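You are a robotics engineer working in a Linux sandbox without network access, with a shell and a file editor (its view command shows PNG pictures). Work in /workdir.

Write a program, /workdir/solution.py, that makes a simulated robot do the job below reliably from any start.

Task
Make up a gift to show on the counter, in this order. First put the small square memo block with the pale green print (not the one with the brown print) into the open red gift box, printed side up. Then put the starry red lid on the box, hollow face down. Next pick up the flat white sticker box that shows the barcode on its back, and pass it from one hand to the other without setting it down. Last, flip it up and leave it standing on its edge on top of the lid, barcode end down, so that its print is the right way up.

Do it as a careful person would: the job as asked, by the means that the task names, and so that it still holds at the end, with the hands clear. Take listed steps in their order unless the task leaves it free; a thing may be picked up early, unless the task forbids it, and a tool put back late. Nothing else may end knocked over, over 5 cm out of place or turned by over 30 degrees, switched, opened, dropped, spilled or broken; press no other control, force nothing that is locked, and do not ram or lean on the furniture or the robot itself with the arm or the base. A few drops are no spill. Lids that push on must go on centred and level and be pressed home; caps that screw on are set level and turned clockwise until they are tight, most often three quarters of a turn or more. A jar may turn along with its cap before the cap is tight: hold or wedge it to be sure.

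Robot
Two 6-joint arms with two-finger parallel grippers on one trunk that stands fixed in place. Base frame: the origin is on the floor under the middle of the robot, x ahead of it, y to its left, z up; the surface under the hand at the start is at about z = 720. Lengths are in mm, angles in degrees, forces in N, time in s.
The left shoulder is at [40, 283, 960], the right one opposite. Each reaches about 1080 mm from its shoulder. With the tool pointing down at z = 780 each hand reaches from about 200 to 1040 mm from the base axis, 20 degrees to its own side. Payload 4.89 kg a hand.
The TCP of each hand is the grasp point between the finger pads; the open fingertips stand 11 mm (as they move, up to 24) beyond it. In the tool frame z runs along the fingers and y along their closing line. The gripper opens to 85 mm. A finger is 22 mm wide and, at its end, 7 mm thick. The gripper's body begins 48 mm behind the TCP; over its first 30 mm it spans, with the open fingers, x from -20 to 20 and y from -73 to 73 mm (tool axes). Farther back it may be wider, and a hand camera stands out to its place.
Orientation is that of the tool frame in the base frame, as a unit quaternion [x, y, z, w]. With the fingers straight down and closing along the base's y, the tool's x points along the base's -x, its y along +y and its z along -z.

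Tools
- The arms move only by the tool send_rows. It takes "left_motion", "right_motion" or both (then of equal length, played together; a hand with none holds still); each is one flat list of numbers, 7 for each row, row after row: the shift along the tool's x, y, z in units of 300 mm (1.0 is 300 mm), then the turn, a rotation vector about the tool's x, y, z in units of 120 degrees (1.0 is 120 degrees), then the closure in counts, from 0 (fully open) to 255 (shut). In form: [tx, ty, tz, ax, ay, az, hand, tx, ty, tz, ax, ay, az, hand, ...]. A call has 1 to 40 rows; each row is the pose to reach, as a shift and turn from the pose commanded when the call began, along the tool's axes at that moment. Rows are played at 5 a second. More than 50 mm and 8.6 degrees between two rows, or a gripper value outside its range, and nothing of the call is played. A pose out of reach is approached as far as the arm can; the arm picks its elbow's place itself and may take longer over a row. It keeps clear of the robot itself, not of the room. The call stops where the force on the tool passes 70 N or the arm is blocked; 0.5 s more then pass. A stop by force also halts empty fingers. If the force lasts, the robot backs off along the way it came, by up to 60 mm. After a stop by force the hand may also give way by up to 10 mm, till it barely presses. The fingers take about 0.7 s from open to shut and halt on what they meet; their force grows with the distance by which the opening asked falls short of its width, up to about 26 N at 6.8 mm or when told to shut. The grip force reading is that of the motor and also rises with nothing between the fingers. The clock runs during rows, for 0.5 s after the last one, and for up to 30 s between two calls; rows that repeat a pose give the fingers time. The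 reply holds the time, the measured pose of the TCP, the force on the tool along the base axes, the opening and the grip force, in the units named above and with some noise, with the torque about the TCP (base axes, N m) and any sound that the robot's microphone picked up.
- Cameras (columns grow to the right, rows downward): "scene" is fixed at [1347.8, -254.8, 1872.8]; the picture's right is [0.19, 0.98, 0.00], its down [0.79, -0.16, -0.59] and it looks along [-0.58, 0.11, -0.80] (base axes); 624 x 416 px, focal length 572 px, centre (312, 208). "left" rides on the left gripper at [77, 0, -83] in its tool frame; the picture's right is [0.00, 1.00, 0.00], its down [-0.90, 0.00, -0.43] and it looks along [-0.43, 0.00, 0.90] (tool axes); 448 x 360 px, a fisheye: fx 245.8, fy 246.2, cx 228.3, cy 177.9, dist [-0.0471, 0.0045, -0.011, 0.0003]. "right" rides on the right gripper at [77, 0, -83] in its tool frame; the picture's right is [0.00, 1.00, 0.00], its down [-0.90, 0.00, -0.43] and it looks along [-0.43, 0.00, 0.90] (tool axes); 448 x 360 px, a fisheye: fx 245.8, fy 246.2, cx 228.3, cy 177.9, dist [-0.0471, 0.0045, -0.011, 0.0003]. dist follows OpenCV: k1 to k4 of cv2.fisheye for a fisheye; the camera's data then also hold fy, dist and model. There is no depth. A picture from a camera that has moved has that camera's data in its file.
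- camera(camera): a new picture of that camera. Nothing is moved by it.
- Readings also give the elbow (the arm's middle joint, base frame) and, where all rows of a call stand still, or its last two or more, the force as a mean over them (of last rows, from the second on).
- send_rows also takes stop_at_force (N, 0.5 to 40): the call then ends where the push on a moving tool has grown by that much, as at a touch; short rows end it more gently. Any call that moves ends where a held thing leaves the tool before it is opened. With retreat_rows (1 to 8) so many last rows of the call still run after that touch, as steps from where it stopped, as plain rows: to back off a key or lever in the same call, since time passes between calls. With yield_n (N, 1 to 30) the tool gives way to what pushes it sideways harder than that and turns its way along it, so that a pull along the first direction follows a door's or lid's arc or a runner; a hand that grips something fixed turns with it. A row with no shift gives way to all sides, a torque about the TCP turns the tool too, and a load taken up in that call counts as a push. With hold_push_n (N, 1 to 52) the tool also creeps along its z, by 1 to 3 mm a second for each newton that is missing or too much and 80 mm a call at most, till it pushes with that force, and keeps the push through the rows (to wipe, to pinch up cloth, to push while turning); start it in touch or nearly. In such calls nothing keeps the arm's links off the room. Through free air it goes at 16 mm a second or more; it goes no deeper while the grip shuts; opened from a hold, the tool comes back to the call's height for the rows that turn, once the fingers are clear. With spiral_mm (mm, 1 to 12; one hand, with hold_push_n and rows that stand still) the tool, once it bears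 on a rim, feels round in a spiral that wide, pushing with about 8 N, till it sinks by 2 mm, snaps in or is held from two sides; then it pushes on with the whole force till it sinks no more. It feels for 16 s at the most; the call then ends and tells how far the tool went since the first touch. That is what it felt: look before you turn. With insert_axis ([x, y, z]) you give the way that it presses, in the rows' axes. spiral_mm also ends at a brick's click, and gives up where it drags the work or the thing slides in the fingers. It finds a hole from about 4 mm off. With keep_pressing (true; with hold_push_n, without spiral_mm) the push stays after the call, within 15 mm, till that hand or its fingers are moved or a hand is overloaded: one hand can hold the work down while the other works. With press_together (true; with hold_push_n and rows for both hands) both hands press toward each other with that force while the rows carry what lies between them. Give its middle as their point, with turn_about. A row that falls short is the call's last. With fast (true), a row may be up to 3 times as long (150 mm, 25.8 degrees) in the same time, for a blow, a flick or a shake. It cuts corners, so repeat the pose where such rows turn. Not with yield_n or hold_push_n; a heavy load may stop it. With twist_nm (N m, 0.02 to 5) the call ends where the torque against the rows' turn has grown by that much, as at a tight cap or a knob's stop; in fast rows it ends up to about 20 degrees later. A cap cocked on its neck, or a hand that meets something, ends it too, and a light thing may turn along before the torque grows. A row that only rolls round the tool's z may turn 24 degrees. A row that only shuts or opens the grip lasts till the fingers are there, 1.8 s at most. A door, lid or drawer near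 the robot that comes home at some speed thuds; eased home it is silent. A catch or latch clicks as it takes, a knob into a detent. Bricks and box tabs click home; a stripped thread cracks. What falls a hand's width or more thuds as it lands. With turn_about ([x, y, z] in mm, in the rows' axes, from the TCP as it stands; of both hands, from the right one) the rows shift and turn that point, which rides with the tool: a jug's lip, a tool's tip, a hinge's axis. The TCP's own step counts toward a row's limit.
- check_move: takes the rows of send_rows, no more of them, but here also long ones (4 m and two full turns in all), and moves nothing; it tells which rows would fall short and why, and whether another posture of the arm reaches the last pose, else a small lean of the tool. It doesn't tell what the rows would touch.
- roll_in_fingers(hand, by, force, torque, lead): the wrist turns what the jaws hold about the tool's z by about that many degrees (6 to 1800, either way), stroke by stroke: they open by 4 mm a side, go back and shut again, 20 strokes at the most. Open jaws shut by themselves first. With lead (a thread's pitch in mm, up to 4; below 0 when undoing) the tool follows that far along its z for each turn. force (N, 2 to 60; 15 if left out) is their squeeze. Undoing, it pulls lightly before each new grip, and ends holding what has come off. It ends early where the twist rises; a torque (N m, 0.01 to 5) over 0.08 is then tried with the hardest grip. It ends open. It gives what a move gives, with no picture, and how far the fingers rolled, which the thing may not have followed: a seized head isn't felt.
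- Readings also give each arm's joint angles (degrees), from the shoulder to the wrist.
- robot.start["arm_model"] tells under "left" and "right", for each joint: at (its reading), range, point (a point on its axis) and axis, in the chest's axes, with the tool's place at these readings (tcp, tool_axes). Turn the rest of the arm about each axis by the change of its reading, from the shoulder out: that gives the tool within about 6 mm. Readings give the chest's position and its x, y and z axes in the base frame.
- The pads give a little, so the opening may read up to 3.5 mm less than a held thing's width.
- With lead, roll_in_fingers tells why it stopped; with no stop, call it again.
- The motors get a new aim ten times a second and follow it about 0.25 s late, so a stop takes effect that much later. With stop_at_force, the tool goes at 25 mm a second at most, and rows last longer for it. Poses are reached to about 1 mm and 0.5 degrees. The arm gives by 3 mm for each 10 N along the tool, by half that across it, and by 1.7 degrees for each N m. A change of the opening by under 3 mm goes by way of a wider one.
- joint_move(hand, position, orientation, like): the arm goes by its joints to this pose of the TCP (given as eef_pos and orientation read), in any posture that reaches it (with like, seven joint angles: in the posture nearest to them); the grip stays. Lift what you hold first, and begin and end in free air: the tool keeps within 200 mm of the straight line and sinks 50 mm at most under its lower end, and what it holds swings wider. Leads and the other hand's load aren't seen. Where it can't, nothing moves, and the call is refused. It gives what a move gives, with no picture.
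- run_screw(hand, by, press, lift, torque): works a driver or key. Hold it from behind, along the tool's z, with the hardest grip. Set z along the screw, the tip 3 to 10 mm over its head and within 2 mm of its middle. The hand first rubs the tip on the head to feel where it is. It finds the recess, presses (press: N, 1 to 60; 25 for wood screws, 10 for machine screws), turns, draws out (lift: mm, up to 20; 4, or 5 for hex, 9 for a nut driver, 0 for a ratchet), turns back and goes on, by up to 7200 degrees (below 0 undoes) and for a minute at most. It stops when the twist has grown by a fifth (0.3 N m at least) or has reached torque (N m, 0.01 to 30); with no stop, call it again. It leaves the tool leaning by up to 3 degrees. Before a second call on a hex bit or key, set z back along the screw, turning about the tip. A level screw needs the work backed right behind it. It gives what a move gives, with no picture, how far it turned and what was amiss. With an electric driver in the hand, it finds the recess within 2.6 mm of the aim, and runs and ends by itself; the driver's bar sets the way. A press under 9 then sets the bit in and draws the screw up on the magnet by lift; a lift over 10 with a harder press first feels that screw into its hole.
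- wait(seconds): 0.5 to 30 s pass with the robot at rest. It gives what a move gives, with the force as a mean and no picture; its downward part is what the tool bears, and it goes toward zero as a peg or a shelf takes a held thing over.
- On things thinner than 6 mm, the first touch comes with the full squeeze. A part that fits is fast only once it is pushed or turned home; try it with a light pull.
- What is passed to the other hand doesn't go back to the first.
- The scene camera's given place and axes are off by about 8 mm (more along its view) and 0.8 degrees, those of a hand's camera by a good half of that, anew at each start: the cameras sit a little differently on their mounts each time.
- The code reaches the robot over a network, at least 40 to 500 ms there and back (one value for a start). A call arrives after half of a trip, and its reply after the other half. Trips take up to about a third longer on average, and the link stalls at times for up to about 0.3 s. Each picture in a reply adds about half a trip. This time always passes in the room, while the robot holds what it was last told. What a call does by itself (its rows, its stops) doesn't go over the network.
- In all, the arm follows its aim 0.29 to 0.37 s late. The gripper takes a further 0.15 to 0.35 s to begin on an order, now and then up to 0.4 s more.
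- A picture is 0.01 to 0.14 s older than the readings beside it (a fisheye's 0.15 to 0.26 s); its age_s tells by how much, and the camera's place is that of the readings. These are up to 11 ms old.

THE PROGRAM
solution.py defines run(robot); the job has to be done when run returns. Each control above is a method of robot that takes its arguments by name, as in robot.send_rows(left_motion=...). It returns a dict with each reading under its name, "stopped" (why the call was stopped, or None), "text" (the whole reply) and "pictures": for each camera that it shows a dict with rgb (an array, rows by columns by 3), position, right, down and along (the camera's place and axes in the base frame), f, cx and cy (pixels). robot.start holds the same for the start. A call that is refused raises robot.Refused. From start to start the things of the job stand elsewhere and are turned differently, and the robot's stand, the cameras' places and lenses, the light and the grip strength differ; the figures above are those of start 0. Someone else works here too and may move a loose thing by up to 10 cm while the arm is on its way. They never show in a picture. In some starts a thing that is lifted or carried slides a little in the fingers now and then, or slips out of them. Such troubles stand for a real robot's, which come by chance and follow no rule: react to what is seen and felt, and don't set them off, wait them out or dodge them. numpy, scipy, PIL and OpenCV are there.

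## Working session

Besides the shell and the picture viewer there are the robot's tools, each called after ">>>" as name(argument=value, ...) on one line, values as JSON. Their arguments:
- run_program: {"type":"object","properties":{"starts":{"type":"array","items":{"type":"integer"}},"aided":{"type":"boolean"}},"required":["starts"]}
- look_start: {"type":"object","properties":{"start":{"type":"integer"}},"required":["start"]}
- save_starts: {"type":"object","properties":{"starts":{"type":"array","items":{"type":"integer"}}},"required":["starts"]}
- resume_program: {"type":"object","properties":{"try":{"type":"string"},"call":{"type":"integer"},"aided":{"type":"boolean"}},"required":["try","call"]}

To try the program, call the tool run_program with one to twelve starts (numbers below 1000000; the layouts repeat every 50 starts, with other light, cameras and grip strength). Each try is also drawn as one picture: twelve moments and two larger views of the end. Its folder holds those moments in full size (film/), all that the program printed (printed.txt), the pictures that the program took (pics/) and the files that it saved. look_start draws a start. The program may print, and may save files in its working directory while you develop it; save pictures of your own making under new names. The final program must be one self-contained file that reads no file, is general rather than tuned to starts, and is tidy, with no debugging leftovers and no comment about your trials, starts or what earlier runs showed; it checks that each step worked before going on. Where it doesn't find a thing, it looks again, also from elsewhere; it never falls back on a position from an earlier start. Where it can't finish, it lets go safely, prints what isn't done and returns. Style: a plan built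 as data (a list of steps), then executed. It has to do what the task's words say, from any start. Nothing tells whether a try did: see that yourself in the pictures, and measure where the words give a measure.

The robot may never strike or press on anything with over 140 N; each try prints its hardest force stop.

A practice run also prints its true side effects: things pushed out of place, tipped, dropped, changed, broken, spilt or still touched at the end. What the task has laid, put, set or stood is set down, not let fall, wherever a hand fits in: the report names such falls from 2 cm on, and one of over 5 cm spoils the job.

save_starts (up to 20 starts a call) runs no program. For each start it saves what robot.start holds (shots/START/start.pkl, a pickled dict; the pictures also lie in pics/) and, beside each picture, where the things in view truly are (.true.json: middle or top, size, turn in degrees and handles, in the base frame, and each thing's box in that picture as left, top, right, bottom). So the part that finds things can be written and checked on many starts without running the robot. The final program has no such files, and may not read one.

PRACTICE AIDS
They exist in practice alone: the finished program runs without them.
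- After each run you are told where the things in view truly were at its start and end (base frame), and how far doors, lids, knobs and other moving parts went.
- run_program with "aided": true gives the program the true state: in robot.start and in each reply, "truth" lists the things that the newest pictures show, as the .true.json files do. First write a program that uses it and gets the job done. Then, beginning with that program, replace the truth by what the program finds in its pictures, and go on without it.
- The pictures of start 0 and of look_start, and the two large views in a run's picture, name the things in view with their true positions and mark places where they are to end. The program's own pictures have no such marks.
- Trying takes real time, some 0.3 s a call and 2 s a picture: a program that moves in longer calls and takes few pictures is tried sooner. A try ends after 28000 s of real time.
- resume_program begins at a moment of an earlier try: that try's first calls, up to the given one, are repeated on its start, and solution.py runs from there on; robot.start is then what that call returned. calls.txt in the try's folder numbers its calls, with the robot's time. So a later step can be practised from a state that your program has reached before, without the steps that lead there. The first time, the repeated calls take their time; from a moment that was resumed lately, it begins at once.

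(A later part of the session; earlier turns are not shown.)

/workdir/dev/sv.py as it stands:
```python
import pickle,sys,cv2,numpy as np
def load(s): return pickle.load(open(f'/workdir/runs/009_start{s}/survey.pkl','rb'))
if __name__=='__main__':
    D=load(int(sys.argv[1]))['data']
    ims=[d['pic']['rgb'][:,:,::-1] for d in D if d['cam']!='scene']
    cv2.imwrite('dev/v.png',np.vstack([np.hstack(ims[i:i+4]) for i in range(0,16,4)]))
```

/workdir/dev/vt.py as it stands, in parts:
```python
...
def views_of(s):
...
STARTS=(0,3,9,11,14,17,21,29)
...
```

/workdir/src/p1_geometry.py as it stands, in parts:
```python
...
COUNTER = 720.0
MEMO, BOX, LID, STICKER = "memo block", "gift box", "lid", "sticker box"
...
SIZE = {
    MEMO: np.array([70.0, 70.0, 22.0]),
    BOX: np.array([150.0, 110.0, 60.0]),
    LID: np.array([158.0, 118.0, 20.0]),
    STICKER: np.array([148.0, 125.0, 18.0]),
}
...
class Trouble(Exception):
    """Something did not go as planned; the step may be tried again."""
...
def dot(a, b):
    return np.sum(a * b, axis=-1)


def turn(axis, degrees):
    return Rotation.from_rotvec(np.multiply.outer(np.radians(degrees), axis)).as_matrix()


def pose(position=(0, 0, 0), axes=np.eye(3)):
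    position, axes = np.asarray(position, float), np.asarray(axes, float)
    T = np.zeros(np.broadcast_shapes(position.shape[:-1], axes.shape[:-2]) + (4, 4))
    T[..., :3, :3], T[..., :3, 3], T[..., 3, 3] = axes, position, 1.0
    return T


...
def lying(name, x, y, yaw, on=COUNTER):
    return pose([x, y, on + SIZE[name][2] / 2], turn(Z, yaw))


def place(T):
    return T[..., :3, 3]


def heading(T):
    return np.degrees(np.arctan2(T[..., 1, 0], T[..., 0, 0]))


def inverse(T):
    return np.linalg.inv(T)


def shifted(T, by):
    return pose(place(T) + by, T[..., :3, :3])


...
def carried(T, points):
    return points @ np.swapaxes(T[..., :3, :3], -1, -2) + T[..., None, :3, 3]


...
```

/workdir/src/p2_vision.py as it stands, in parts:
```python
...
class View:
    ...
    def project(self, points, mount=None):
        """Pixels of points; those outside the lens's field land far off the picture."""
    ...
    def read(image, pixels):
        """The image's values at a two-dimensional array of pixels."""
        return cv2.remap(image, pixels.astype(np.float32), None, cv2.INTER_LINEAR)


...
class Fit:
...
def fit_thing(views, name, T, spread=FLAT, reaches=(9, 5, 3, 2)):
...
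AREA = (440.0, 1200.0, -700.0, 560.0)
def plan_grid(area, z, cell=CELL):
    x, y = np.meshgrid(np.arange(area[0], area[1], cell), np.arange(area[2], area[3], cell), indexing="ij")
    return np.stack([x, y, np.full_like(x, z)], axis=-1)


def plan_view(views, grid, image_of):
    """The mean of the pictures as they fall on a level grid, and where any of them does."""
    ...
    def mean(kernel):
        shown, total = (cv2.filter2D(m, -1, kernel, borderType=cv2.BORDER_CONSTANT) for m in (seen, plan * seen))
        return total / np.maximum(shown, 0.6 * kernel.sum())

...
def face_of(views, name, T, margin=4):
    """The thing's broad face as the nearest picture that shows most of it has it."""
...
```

View /workdir/dev/v.png

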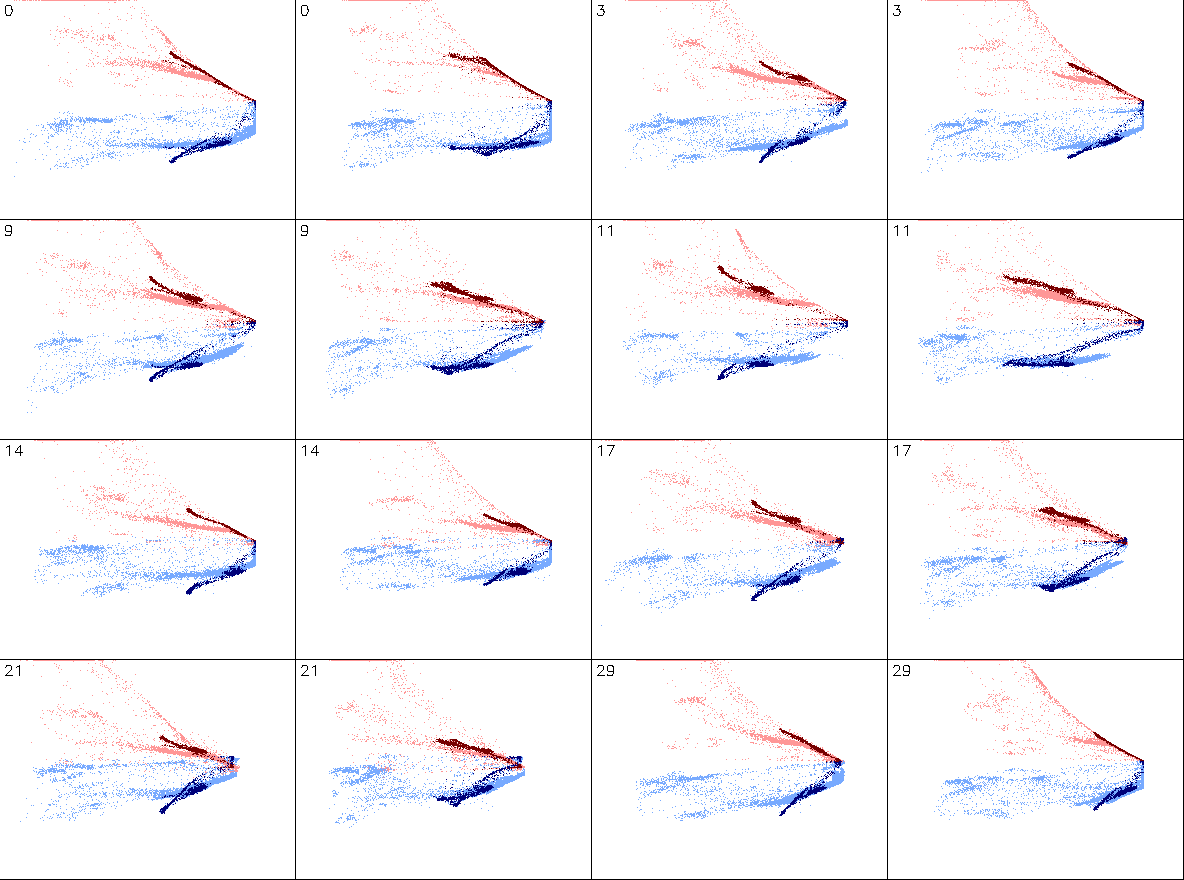

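```bash
cd /workdir; cat > src/p3_scene.py <<'E'


def starriness(views, T):
    """The share of a lid's top that is not red."""
    view, pixels, shown = face_of(views, LID, T)
    return np.mean(view.read(view.redness, pixels)[shown] < 0.15) if shown.any() else 0.0


def print_colours(views, T):
    """The shares of a memo block's top that are printed brown, and printed at all."""
    view, pixels, shown = face_of(views, MEMO, T)
    if shown.mean() < 0.5:
        return 0.0, 0.0
    face = view.read(view.rgb, pixels)
    paper = cv2.morphologyEx(face, cv2.MORPH_CLOSE, np.ones((23, 23), np.uint8))
    r, g, b = (face / np.maximum(paper, 1))[shown].T
    return np.mean((r - g > 0.05) & (g < 0.9)), np.mean(np.minimum(r, b) < 0.9)


def barcode_ahead(views, T):
    """Above zero if the sticker box's barcode lies toward T's x, below if the other way."""
    view, pixels, shown = face_of(views, STICKER, T)
    face = view.read(view.rgb[..., 1], pixels)
    paper = cv2.morphologyEx(face, cv2.MORPH_CLOSE, np.ones((25, 25), np.uint8))
    ink = np.where(shown, 1 - face / np.maximum(paper, 1), 0)
    ahead, behind = ink[108:128, 64:104].mean(), ink[::-1, ::-1][108:128, 64:104].mean()
    return (ahead - behind) / (ahead + behind + 0.04)


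def looks_right(views, name, T):
    if name == MEMO:
        return print_colours(views, T)[0] < 0.008
    if name == LID:
        return 0.08 < starriness(views, T) < 0.6
    return name == BOX or abs(barcode_ahead(views, T)) > 0.15


def counter_edge(views):
    """The counter's near edge: its x on the base's y = 0 line and its slope."""
    grid = plan_grid((380, 760, -450, 350), COUNTER, 2.0)
    bright, seen = plan_view(views, grid, lambda v: np.log(v.rgb[..., 0] + 20))
    step = np.clip(bright[4:] - bright[:-4], -0.3, 0.3) * seen[4:] * seen[:-4]
    ys = grid[0, :, 1]
    best = (-np.inf, 0.0, 0.0)
    for slope in np.tan(np.radians(np.arange(-12, 12.1, 0.5))):
        rows = np.arange(len(step))[:, None] + slope * ys / 2
        lines = ndimage.map_coordinates(step, [rows, np.indices(rows.shape)[1]], order=1).mean(axis=1)
        lines = ndimage.gaussian_filter1d(lines, 1.0)
        best = max(best, (lines.max(), grid[lines.argmax() + 2, 0, 0], slope))
    if best[0] < 0.08:
        raise Trouble("the counter's edge is not seen")
    return pose([best[1], 0, COUNTER], turn(Z, -np.degrees(np.arctan(best[2]))))


def corners(name):
    return np.array(list(product((-0.5, 0.5), repeat=3))) * SIZE[name]


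def open_ground(view, things):
    """For each pixel, the height down to which its ray is known to be free."""
    r, g, b = np.moveaxis(view.rgb, -1, 0)
    shade = np.log(cv2.GaussianBlur(view.rgb, (0, 0), 0.8) + 30)
    rough = np.hypot(cv2.Sobel(shade, -1, 1, 0), cv2.Sobel(shade, -1, 0, 1)).max(axis=-1) / 8
    wood = (rough < 0.022) & (r > 0.93 * g) & (b < 0.93 * g) & (g > 60) & (view.redness < 0.12) & (view.clear > 0)
    wood = cv2.morphologyEx(wood.astype(np.uint8), cv2.MORPH_OPEN, np.ones((5, 5), np.uint8))
    _, labels = cv2.connectedComponents(wood, connectivity=4)
    cells = view.read(labels.astype(np.float32), np.round(view.project(plan_grid(AREA, COUNTER, 8.0))))
    areas = np.bincount(cells.astype(int).ravel(), minlength=labels.max() + 1) * 64.0
    bare = ((areas > 200.0**2)[labels] & (labels > 0)).astype(np.uint8)
    ground = np.where(cv2.dilate(bare, np.ones((5, 5), np.uint8)) > 0, COUNTER, 9999).astype(np.float32)
    for name, T in things.items():
        rim = carried(T, corners(name) * [1.06, 1.06, 1.0])
        rim = (rim[:, None] + rim[None]).reshape(-1, 3) / 2
        mask = cv2.fillConvexPoly(np.zeros_like(bare), cv2.convexHull(view.project(rim).astype(np.int32)), 1)
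        inside = (mask > 0) & (view.clear > 0)
        ground[inside] = np.minimum(ground[inside], rim[:, 2].max())
    return ground


class Clutter:
    """Whatever else stands on the counter: the space through which no picture sees it bare."""

    VOXEL = 7.0
    HEIGHT = 300.0

    def __init__(self, views, things, edge):
        levels = np.arange(COUNTER + 10, COUNTER + self.HEIGHT + 80, self.VOXEL)
        grounds = [open_ground(view, things) for view in views]
        full = []
        for z in levels:
            grid = plan_grid(AREA, z, self.VOXEL)
            if z > COUNTER + self.HEIGHT:
                full.append(np.zeros(grid.shape[:2], bool))
                continue
            votes = sum(cv2.remap(ground, view.project(grid).astype(np.float32), None, cv2.INTER_NEAREST,
                                  borderValue=9999) <= z for view, ground in zip(views, grounds))
            layer = (votes < (2 if z < COUNTER + 100 else 1)) & (dot(grid - place(edge), edge[:3, 0]) > 0)
            for name, T in things.items():
                flat = np.abs(carried(inverse(T), grid)[..., :2])
                layer &= ~(flat < SIZE[name][:2] / 2 + 10).all(axis=-1)
            full.append(layer)
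        full = ndimage.binary_opening(np.stack(full, axis=-1), np.ones((3, 3, 1)))
        labels, _ = ndimage.label(full)
        self.full = np.isin(labels, labels[..., 0]) & full
        self.origin = np.array([AREA[0], AREA[2], levels[0]])
        self.distance = (ndimage.distance_transform_edt(~self.full)
                         - ndimage.distance_transform_edt(self.full)).astype(np.float32) * self.VOXEL

    def gap(self, balls):
        index = (balls[..., :3] - self.origin) / self.VOXEL
        inside = np.clip(index, 0, np.array(self.distance.shape) - 1)
        distance = ndimage.map_coordinates(self.distance, np.moveaxis(inside, -1, 0), order=1)
        beyond = np.linalg.norm(index - inside, axis=-1) * self.VOXEL
        distance = np.where(distance > 0, np.hypot(distance, beyond), distance)
        return (distance - balls[..., 3]).min(axis=-1)
E
cat > dev/vt4.py <<'E'
exec(open('dev/vt.py').read().split("if __name__")[0]);exec(open('src/p3_scene.py').read())
cache=pickle.load(open('dev/cal.pkl','rb'));tiles=[];masks=[]
for s in STARTS:
    V,truth=views_of(s);V[0].mounts.update(cache[s][0]);things=cache[s][1];o=np.array(truth[STICKER]['centre'][:2])-[641,230]
    H=[v for v in V if v.tag.startswith(('survey','start','after'))]
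    t=time.time();E=counter_edge([v for v in H if v.camera!='scene']);C=Clutter(H,things,E)
    brown=fit_thing(H,MEMO,lying(MEMO,*(o+[1078,-230]),-86)).pose
    print(s,round(time.time()-t,1),'edge',place(E)[0]-o[0],heading(E).round(1),'star %.2f %.2f'%(starriness(H,things[LID]),starriness(H,shifted(things[BOX],Z*20))),'memo',np.round([print_colours(H,things[MEMO]),print_colours([V[-4]],things[MEMO]),print_colours(H,brown)],3).tolist(),'bar %.2f %.2f %.2f'%(barcode_ahead(H,things[STICKER]),barcode_ahead([V[-1]],things[STICKER]),barcode_ahead([V[0]],things[STICKER])))
    h=(C.full*(np.arange(C.full.shape[2])+1)).max(-1)
    im=cv2.applyColorMap((np.sqrt(h/43)*255).astype(np.uint8),cv2.COLORMAP_JET);im[h==0]=255;im=cv2.resize(im,None,fx=2.5,fy=2.5,interpolation=0)
    def rect(T,size,col):
        p=carried(T,np.array([[1,1,0],[1,-1,0],[-1,-1,0],[-1,1,0]])*np.array(size)/2);cv2.polylines(im,[np.int32(((p[:,:2]-C.origin[:2])/7+.5)*2.5)[:,::-1].copy()],True,col,1)
    for n,T in things.items(): rect(T,SIZE[n],(0,0,0))
    for c,sz,y in (((910,-370),(200,140,0),-93),((965,375),(111,58,0),0),((730,665),(430,300,0),90),((855,370),(60,90,0),0)): rect(pose([*(o+c),0],turn(Z,y)),sz,(255,0,255))
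    tiles.append(im)
    if s in (0,21):
        for v in (V[5],V[6],V[9],V[10]):
            m=v.rgb[:,:,::-1].copy();m[open_ground(v,things)>9000]*=.35;masks.append(cv2.resize(m.astype(np.uint8),(450,300)))
cv2.imwrite('dev/v.png',np.vstack([np.hstack(tiles[i:i+4]) for i in (0,4)]+[np.hstack(masks[i:i+4]) for i in (0,4)]))
E
python3 dev/vt4.py
```

```text
0 2.8 edge 560.0 0.0 star 0.28 0.01 memo [[0.0, 0.115], [0.004, 0.29], [0.063, 0.124]] bar 0.55 0.65 0.57
3 2.7 edge 560.0 0.0 star 0.21 0.01 memo [[0.0, 0.16], [0.0, 0.272], [0.121, 0.327]] bar 0.71 0.70 0.57
9 3.1 edge 558.0 0.5 star 0.17 0.01 memo [[0.0, 0.338], [0.052, 0.42], [0.111, 0.177]] bar 0.62 0.65 0.69
11 4.1 edge 560.0 0.0 star 0.15 0.01 memo [[0.0, 0.35], [0.036, 0.406], [0.181, 0.335]] bar 0.65 0.63 0.66
14 3.1 edge 560.0 0.0 star 0.15 0.01 memo [[0.0, 0.114], [0.0, 0.081], [0.112, 0.344]] bar 0.61 0.57 0.61
17 2.9 edge 560.0 0.0 star 0.16 0.01 memo [[0.0, 0.077], [0.0, 0.251], [0.121, 0.324]] bar 0.73 0.64 0.59
21 2.9 edge 558.0 0.0 star 0.16 0.02 memo [[0.0, 0.266], [0.0, 0.115], [0.046, 0.099]] bar 0.76 0.72 0.53
29 3.3 edge 560.0 0.0 star 0.27 0.01 memo [[0.0, 0.007], [0.0, 0.076], [0.031, 0.073]] bar 0.67 0.61 0.15
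```

View /workdir/dev/v.png

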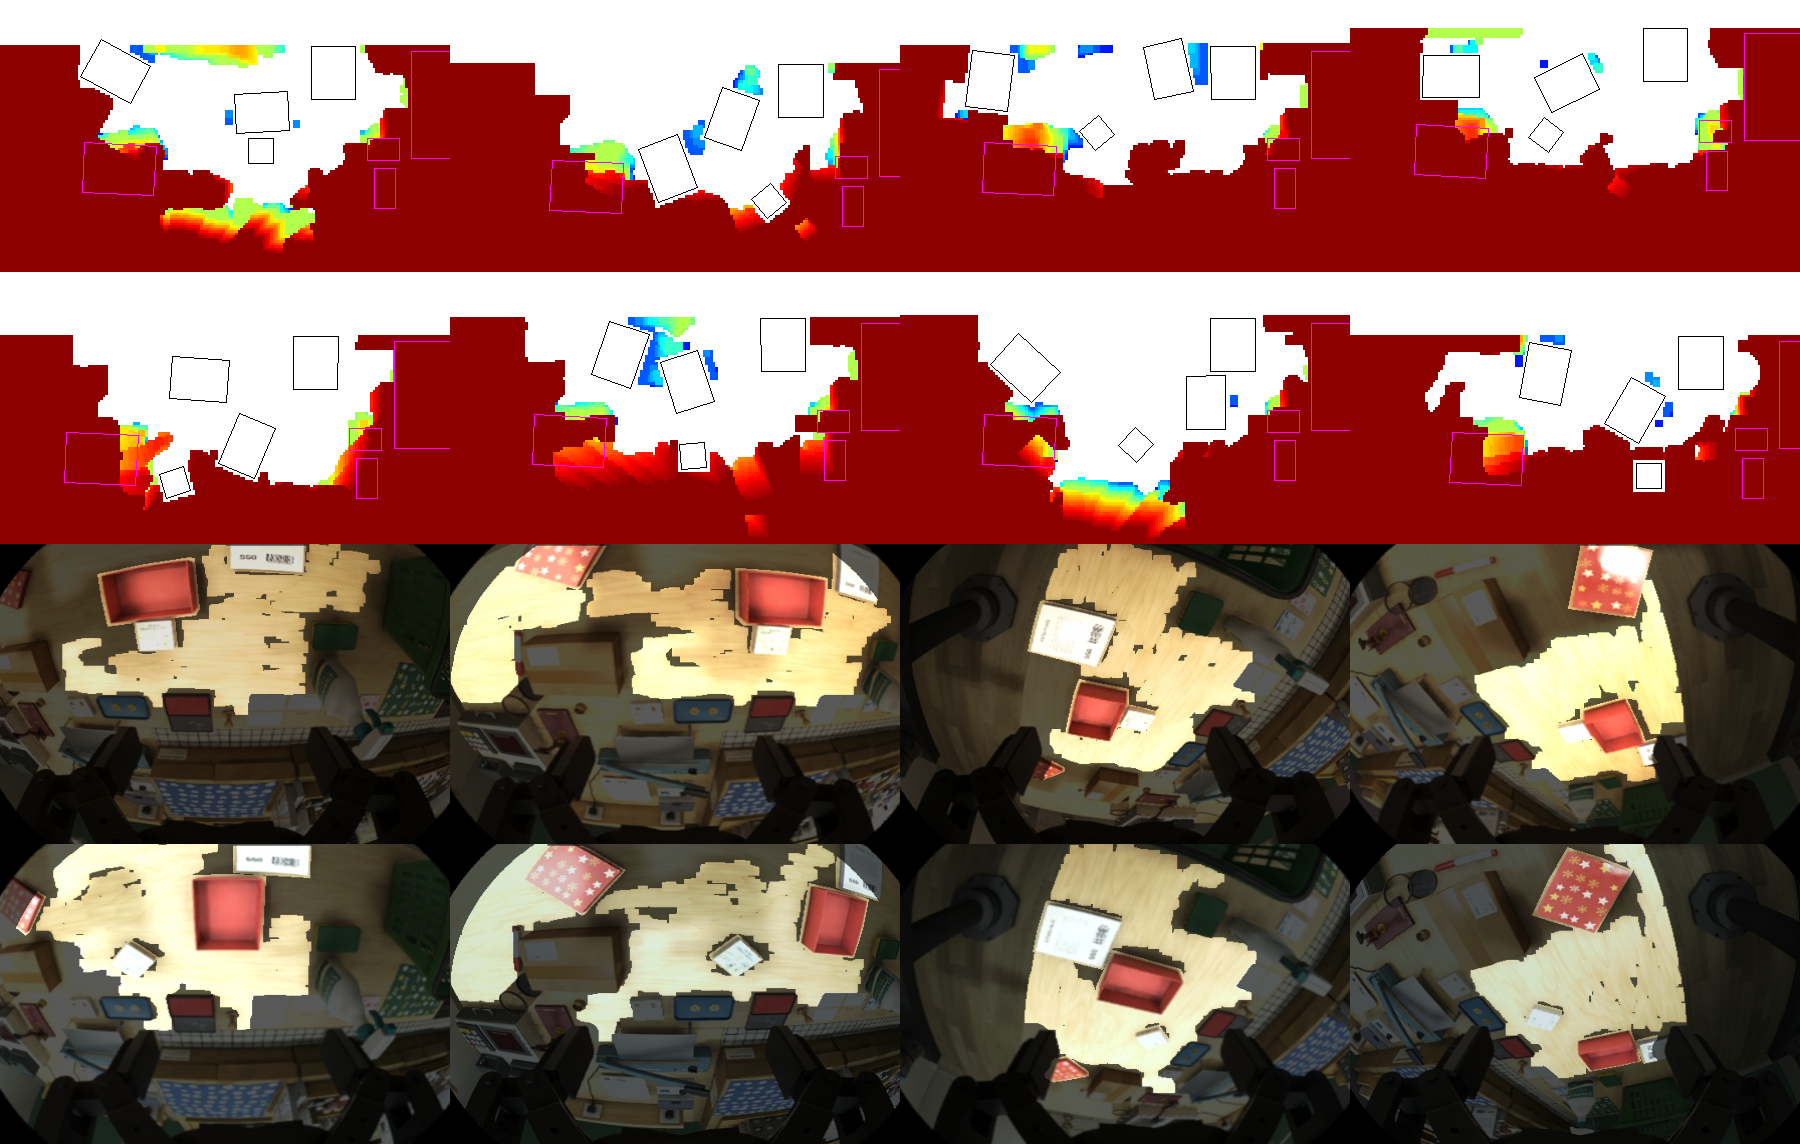

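```bash
cd /workdir; ls; ls src dev; cat src/p1_geometry.py
```

```text
dev
pics
runs
shots
solution.py
src
start0
dev:
base.py
cal.pkl
cat.py
e1.py
e2.py
e3.py
e4.py
e5.py
kin.py
sheet.py
sheet0.png
sheet12.png
sheet18.png
sheet24.png
sheet6.png
sv.py
t1.py
tab.py
tab.txt
v.png
vt.py
vt2.py
vt3.py
vt4.py

src:
p1_geometry.py
p2_vision.py
p3_scene.py
"""Makes up a gift on the counter with two arms.

The memo block goes into the gift box, the lid onto the box, and the sticker box is
passed from hand to hand and stood on the lid. The lid and the sticker box are wider
than a jaw: the lid is carried between both hands, and the sticker box is slid over the
counter's edge to be pinched there. Lengths are in mm, angles in degrees, forces in N.
"""
from dataclasses import dataclass
from itertools import product
from typing import Callable

import cv2
import numpy as np
from scipy import ndimage
from scipy.spatial.transform import Rotation

COUNTER = 720.0
MEMO, BOX, LID, STICKER = "memo block", "gift box", "lid", "sticker box"
# A thing's frame lies in its middle, z through its upper face. The sticker box's z goes
# through its back and its x toward the barcode end.
SIZE = {
    MEMO: np.array([70.0, 70.0, 22.0]),
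    BOX: np.array([150.0, 110.0, 60.0]),
    LID: np.array([158.0, 118.0, 20.0]),
    STICKER: np.array([148.0, 125.0, 18.0]),
}
WALL = 2.0


class Trouble(Exception):
    """Something did not go as planned; the step may be tried again."""


# ------------------------------------------------------------------------------ poses

X, Y, Z = np.eye(3)
DOWN = np.diag([-1.0, 1.0, -1.0])


def unit(v):
    return v / np.maximum(np.linalg.norm(v, axis=-1, keepdims=True), 1e-9)


def dot(a, b):
    return np.sum(a * b, axis=-1)


def turn(axis, degrees):
    return Rotation.from_rotvec(np.multiply.outer(np.radians(degrees), axis)).as_matrix()


def pose(position=(0, 0, 0), axes=np.eye(3)):
    position, axes = np.asarray(position, float), np.asarray(axes, float)
    T = np.zeros(np.broadcast_shapes(position.shape[:-1], axes.shape[:-2]) + (4, 4))
    T[..., :3, :3], T[..., :3, 3], T[..., 3, 3] = axes, position, 1.0
    return T


def tool_pose(position, x, z):
    return pose(position, np.stack([x, np.cross(z, x), z], axis=-1))


def lying(name, x, y, yaw, on=COUNTER):
    return pose([x, y, on + SIZE[name][2] / 2], turn(Z, yaw))


def place(T):
    return T[..., :3, 3]


def heading(T):
    return np.degrees(np.arctan2(T[..., 1, 0], T[..., 0, 0]))


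def inverse(T):
    return np.linalg.inv(T)


def shifted(T, by):
    return pose(place(T) + by, T[..., :3, :3])


def backed(T, distance):
    return shifted(T, -distance * T[..., :3, 2])


def nudged(T, step):
    """T shifted (mm) and turned (degrees) along its own axes."""
    return T @ pose(step[:3], Rotation.from_rotvec(step[3:], degrees=True).as_matrix())


def carried(T, points):
    return points @ np.swapaxes(T[..., :3, :3], -1, -2) + T[..., None, :3, 3]


def apart(A, B):
    """Distance and angle between two poses."""
    angle = Rotation.from_matrix(A[:3, :3].T @ B[:3, :3]).magnitude()
    return np.linalg.norm(place(A) - place(B)), np.degrees(angle)


def between(A, B, shares):
    vector = Rotation.from_matrix(A[:3, :3].T @ B[:3, :3]).as_rotvec()
    axes = A[:3, :3] @ Rotation.from_rotvec(np.multiply.outer(shares, vector)).as_matrix()
    return pose(place(A) + np.multiply.outer(shares, place(B) - place(A)), axes)


def wrapped(degrees, period=360.0):
    return (degrees + period / 2) % period - period / 2


# ------------------------------------------------------------------------------- arms

HANDS = ("left", "right")
OTHER = {"left": "right", "right": "left"}
MIRROR = {"left": np.array([1.0, 1.0, 1.0]), "right": np.array([1.0, -1.0, 1.0])}
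SHOULDER = np.array([60.0, 420.0, 960.0])
UPPER_ARM, FOREARM, WRIST_SIDE, WRIST_LINK, HAND_LENGTH = 425.0, 392.0, 134.0, 100.0, 242.1
JOINT_LOW = np.array([-160.0, -80.0, 18.0, -55.0, 20.0, -166.0])
JOINT_HIGH = np.array([160.0, 102.0, 154.0, 258.0, 160.0, 166.0])
JAW = 85.0
CAMERA = np.array([77.0, 0.0, -83.0])


def arm_plane(swing):
    """The level directions along the left arm's plane and out of it."""
    c, s = np.cos(swing), np.sin(swing)
    return np.stack([c, -s, 0 * c], axis=-1), np.stack([s, c, 0 * c], axis=-1)


def joints(hand, T):
    """Joint angles for tool poses; out of reach the elbow comes out below zero."""
    m = MIRROR[hand]
    x, z = T[..., :3, 0] * m, T[..., :3, 2] * m
    wrist = place(T) * m - HAND_LENGTH * z - SHOULDER
    radius = np.maximum(np.hypot(wrist[..., 0], wrist[..., 1]), WRIST_SIDE)
    swing = -np.arctan2(wrist[..., 1], wrist[..., 0]) - np.arcsin(WRIST_SIDE / radius)
    ahead, out = arm_plane(swing)
    link = unit(np.cross(z, out))
    end = wrist - WRIST_LINK * link
    u, h = dot(end, ahead), end[..., 2]
    cosine = (u * u + h * h - UPPER_ARM**2 - FOREARM**2) / (2 * UPPER_ARM * FOREARM)
    elbow = np.arccos(np.clip(cosine, -1, 1))
    lift = np.arctan2(u, h) - np.arctan2(FOREARM * np.sin(elbow), UPPER_ARM + FOREARM * np.cos(elbow))
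    pitch = lift + elbow + np.pi / 2 - np.arctan2(dot(link, ahead), link[..., 2])
    pitch = (pitch + 1.3) % (2 * np.pi) - 1.3
    tilt = np.arccos(np.clip(-dot(z, out), -1, 1))
    roll = np.arctan2(dot(x, np.cross(z, link)), -dot(x, link))
    elbow = elbow - np.maximum(cosine - 1, 0)
    return np.degrees(np.stack([swing, lift, elbow, pitch, tilt, roll], axis=-1))


def joint_room(q):
    return np.minimum(q - JOINT_LOW, JOINT_HIGH - q).min(axis=-1)


def arm_frames(hand, q):
    """The tool's pose and balls (x, y, z, radius) that cover the arm."""
    swing, lift, bend, pitch, tilt, roll = np.moveaxis(np.radians(q), -1, 0)
    ahead, out = arm_plane(swing)

    def from_vertical(angle):
        return np.sin(angle)[..., None] * ahead + np.cos(angle)[..., None] * Z

    elbow = SHOULDER + UPPER_ARM * from_vertical(lift)
    end = elbow + FOREARM * from_vertical(lift + bend)
    link = from_vertical(lift + bend + np.pi / 2 - pitch)
    inner = end - WRIST_SIDE * out
    wrist = inner + WRIST_LINK * link
    z = -np.cos(tilt)[..., None] * out + np.sin(tilt)[..., None] * np.cross(out, link)
    x = -np.cos(roll)[..., None] * link + np.sin(roll)[..., None] * np.cross(z, link)
    limbs = [
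        (SHOULDER - 138 * out, elbow - 138 * out, 6, 60),
        (elbow - 150 * out, elbow, 3, 66),
        (elbow, end, 8, 46),
        (end + 15 * out, inner, 4, 46),
        (inner - 20 * link, wrist, 4, 46),
        (wrist - 20 * z, wrist + 70 * z, 3, 46),
    ]
    m = MIRROR[hand]
    centres = np.stack([a + (b - a) * s for a, b, n, _ in limbs for s in np.linspace(0, 1, n)], axis=-2) * m
    radii = np.concatenate([np.full(n, float(r)) for _, _, n, r in limbs])
    return tool_pose((wrist + HAND_LENGTH * z) * m, x * m, z * m), with_radii(centres, radii)


def with_radii(centres, radii):
    return np.concatenate([centres, np.broadcast_to(radii, centres.shape[:-1])[..., None]], axis=-1)


def moved_balls(T, balls):
    return with_radii(carried(T, balls[:, :3]), balls[:, 3])


def fingertip(opening):
    """How far the fingertips stand beyond the TCP."""
    return np.sqrt(57.15**2 - (opening / 2 - 5.9) ** 2) - 32.85


def gripper_balls(opening):
    h, t = opening / 2, fingertip(opening)
    finger = [
        (7, h + 3.7, t - 4, 4), (7, h + 3.7, t - 13, 4), (6, h + 7, t - 24, 7), (6, h + 8, t - 37, 8),
        (3, h + 20, t - 52, 12), (13, h - 3, t - 47, 7), (3, h / 2 + 38, -72, 14), (5, 20, -72, 18),
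    ]
    balls = [(sx * x, sy * y, z, r) for x, y, z, r in finger for sx in (-1, 1) for sy in (-1, 1)]
    balls += [(0, 0, -105, 40), (0, 0, -140, 42), (-45, 0, -115, 20), (50, 0, -110, 12), (74, 0, -92, 20)]
    return np.array(balls, float)


def thing_balls(name):
    """Balls that fill a flat thing."""
    a, b, r = SIZE[name] / 2
    xs, ys = (np.linspace(0.7 * r - s, s - 0.7 * r, int(s // 12) + 1) for s in (a, b))
    return np.array([(x, y, 0, r) for x in xs for y in ys])


def body_balls(hand, q, opening):
    T, arm = arm_frames(hand, q)
    return np.concatenate([moved_balls(T, gripper_balls(opening)), arm], axis=-2)


def gap_between(a, b):
    """The least gap between two sets of balls."""
    distance = np.linalg.norm(a[..., :, None, :3] - b[..., None, :, :3], axis=-1)
    return (distance - a[..., :, None, 3] - b[..., None, :, 3]).min(axis=(-1, -2))


def gap_to_block(balls, T, size):
    beyond = np.abs((balls[..., :3] - place(T)) @ T[:3, :3]) - np.asarray(size) / 2
    distance = np.linalg.norm(np.maximum(beyond, 0), axis=-1) + np.minimum(beyond.max(axis=-1), 0)
    return (distance - balls[..., 3]).min(axis=-1)
```

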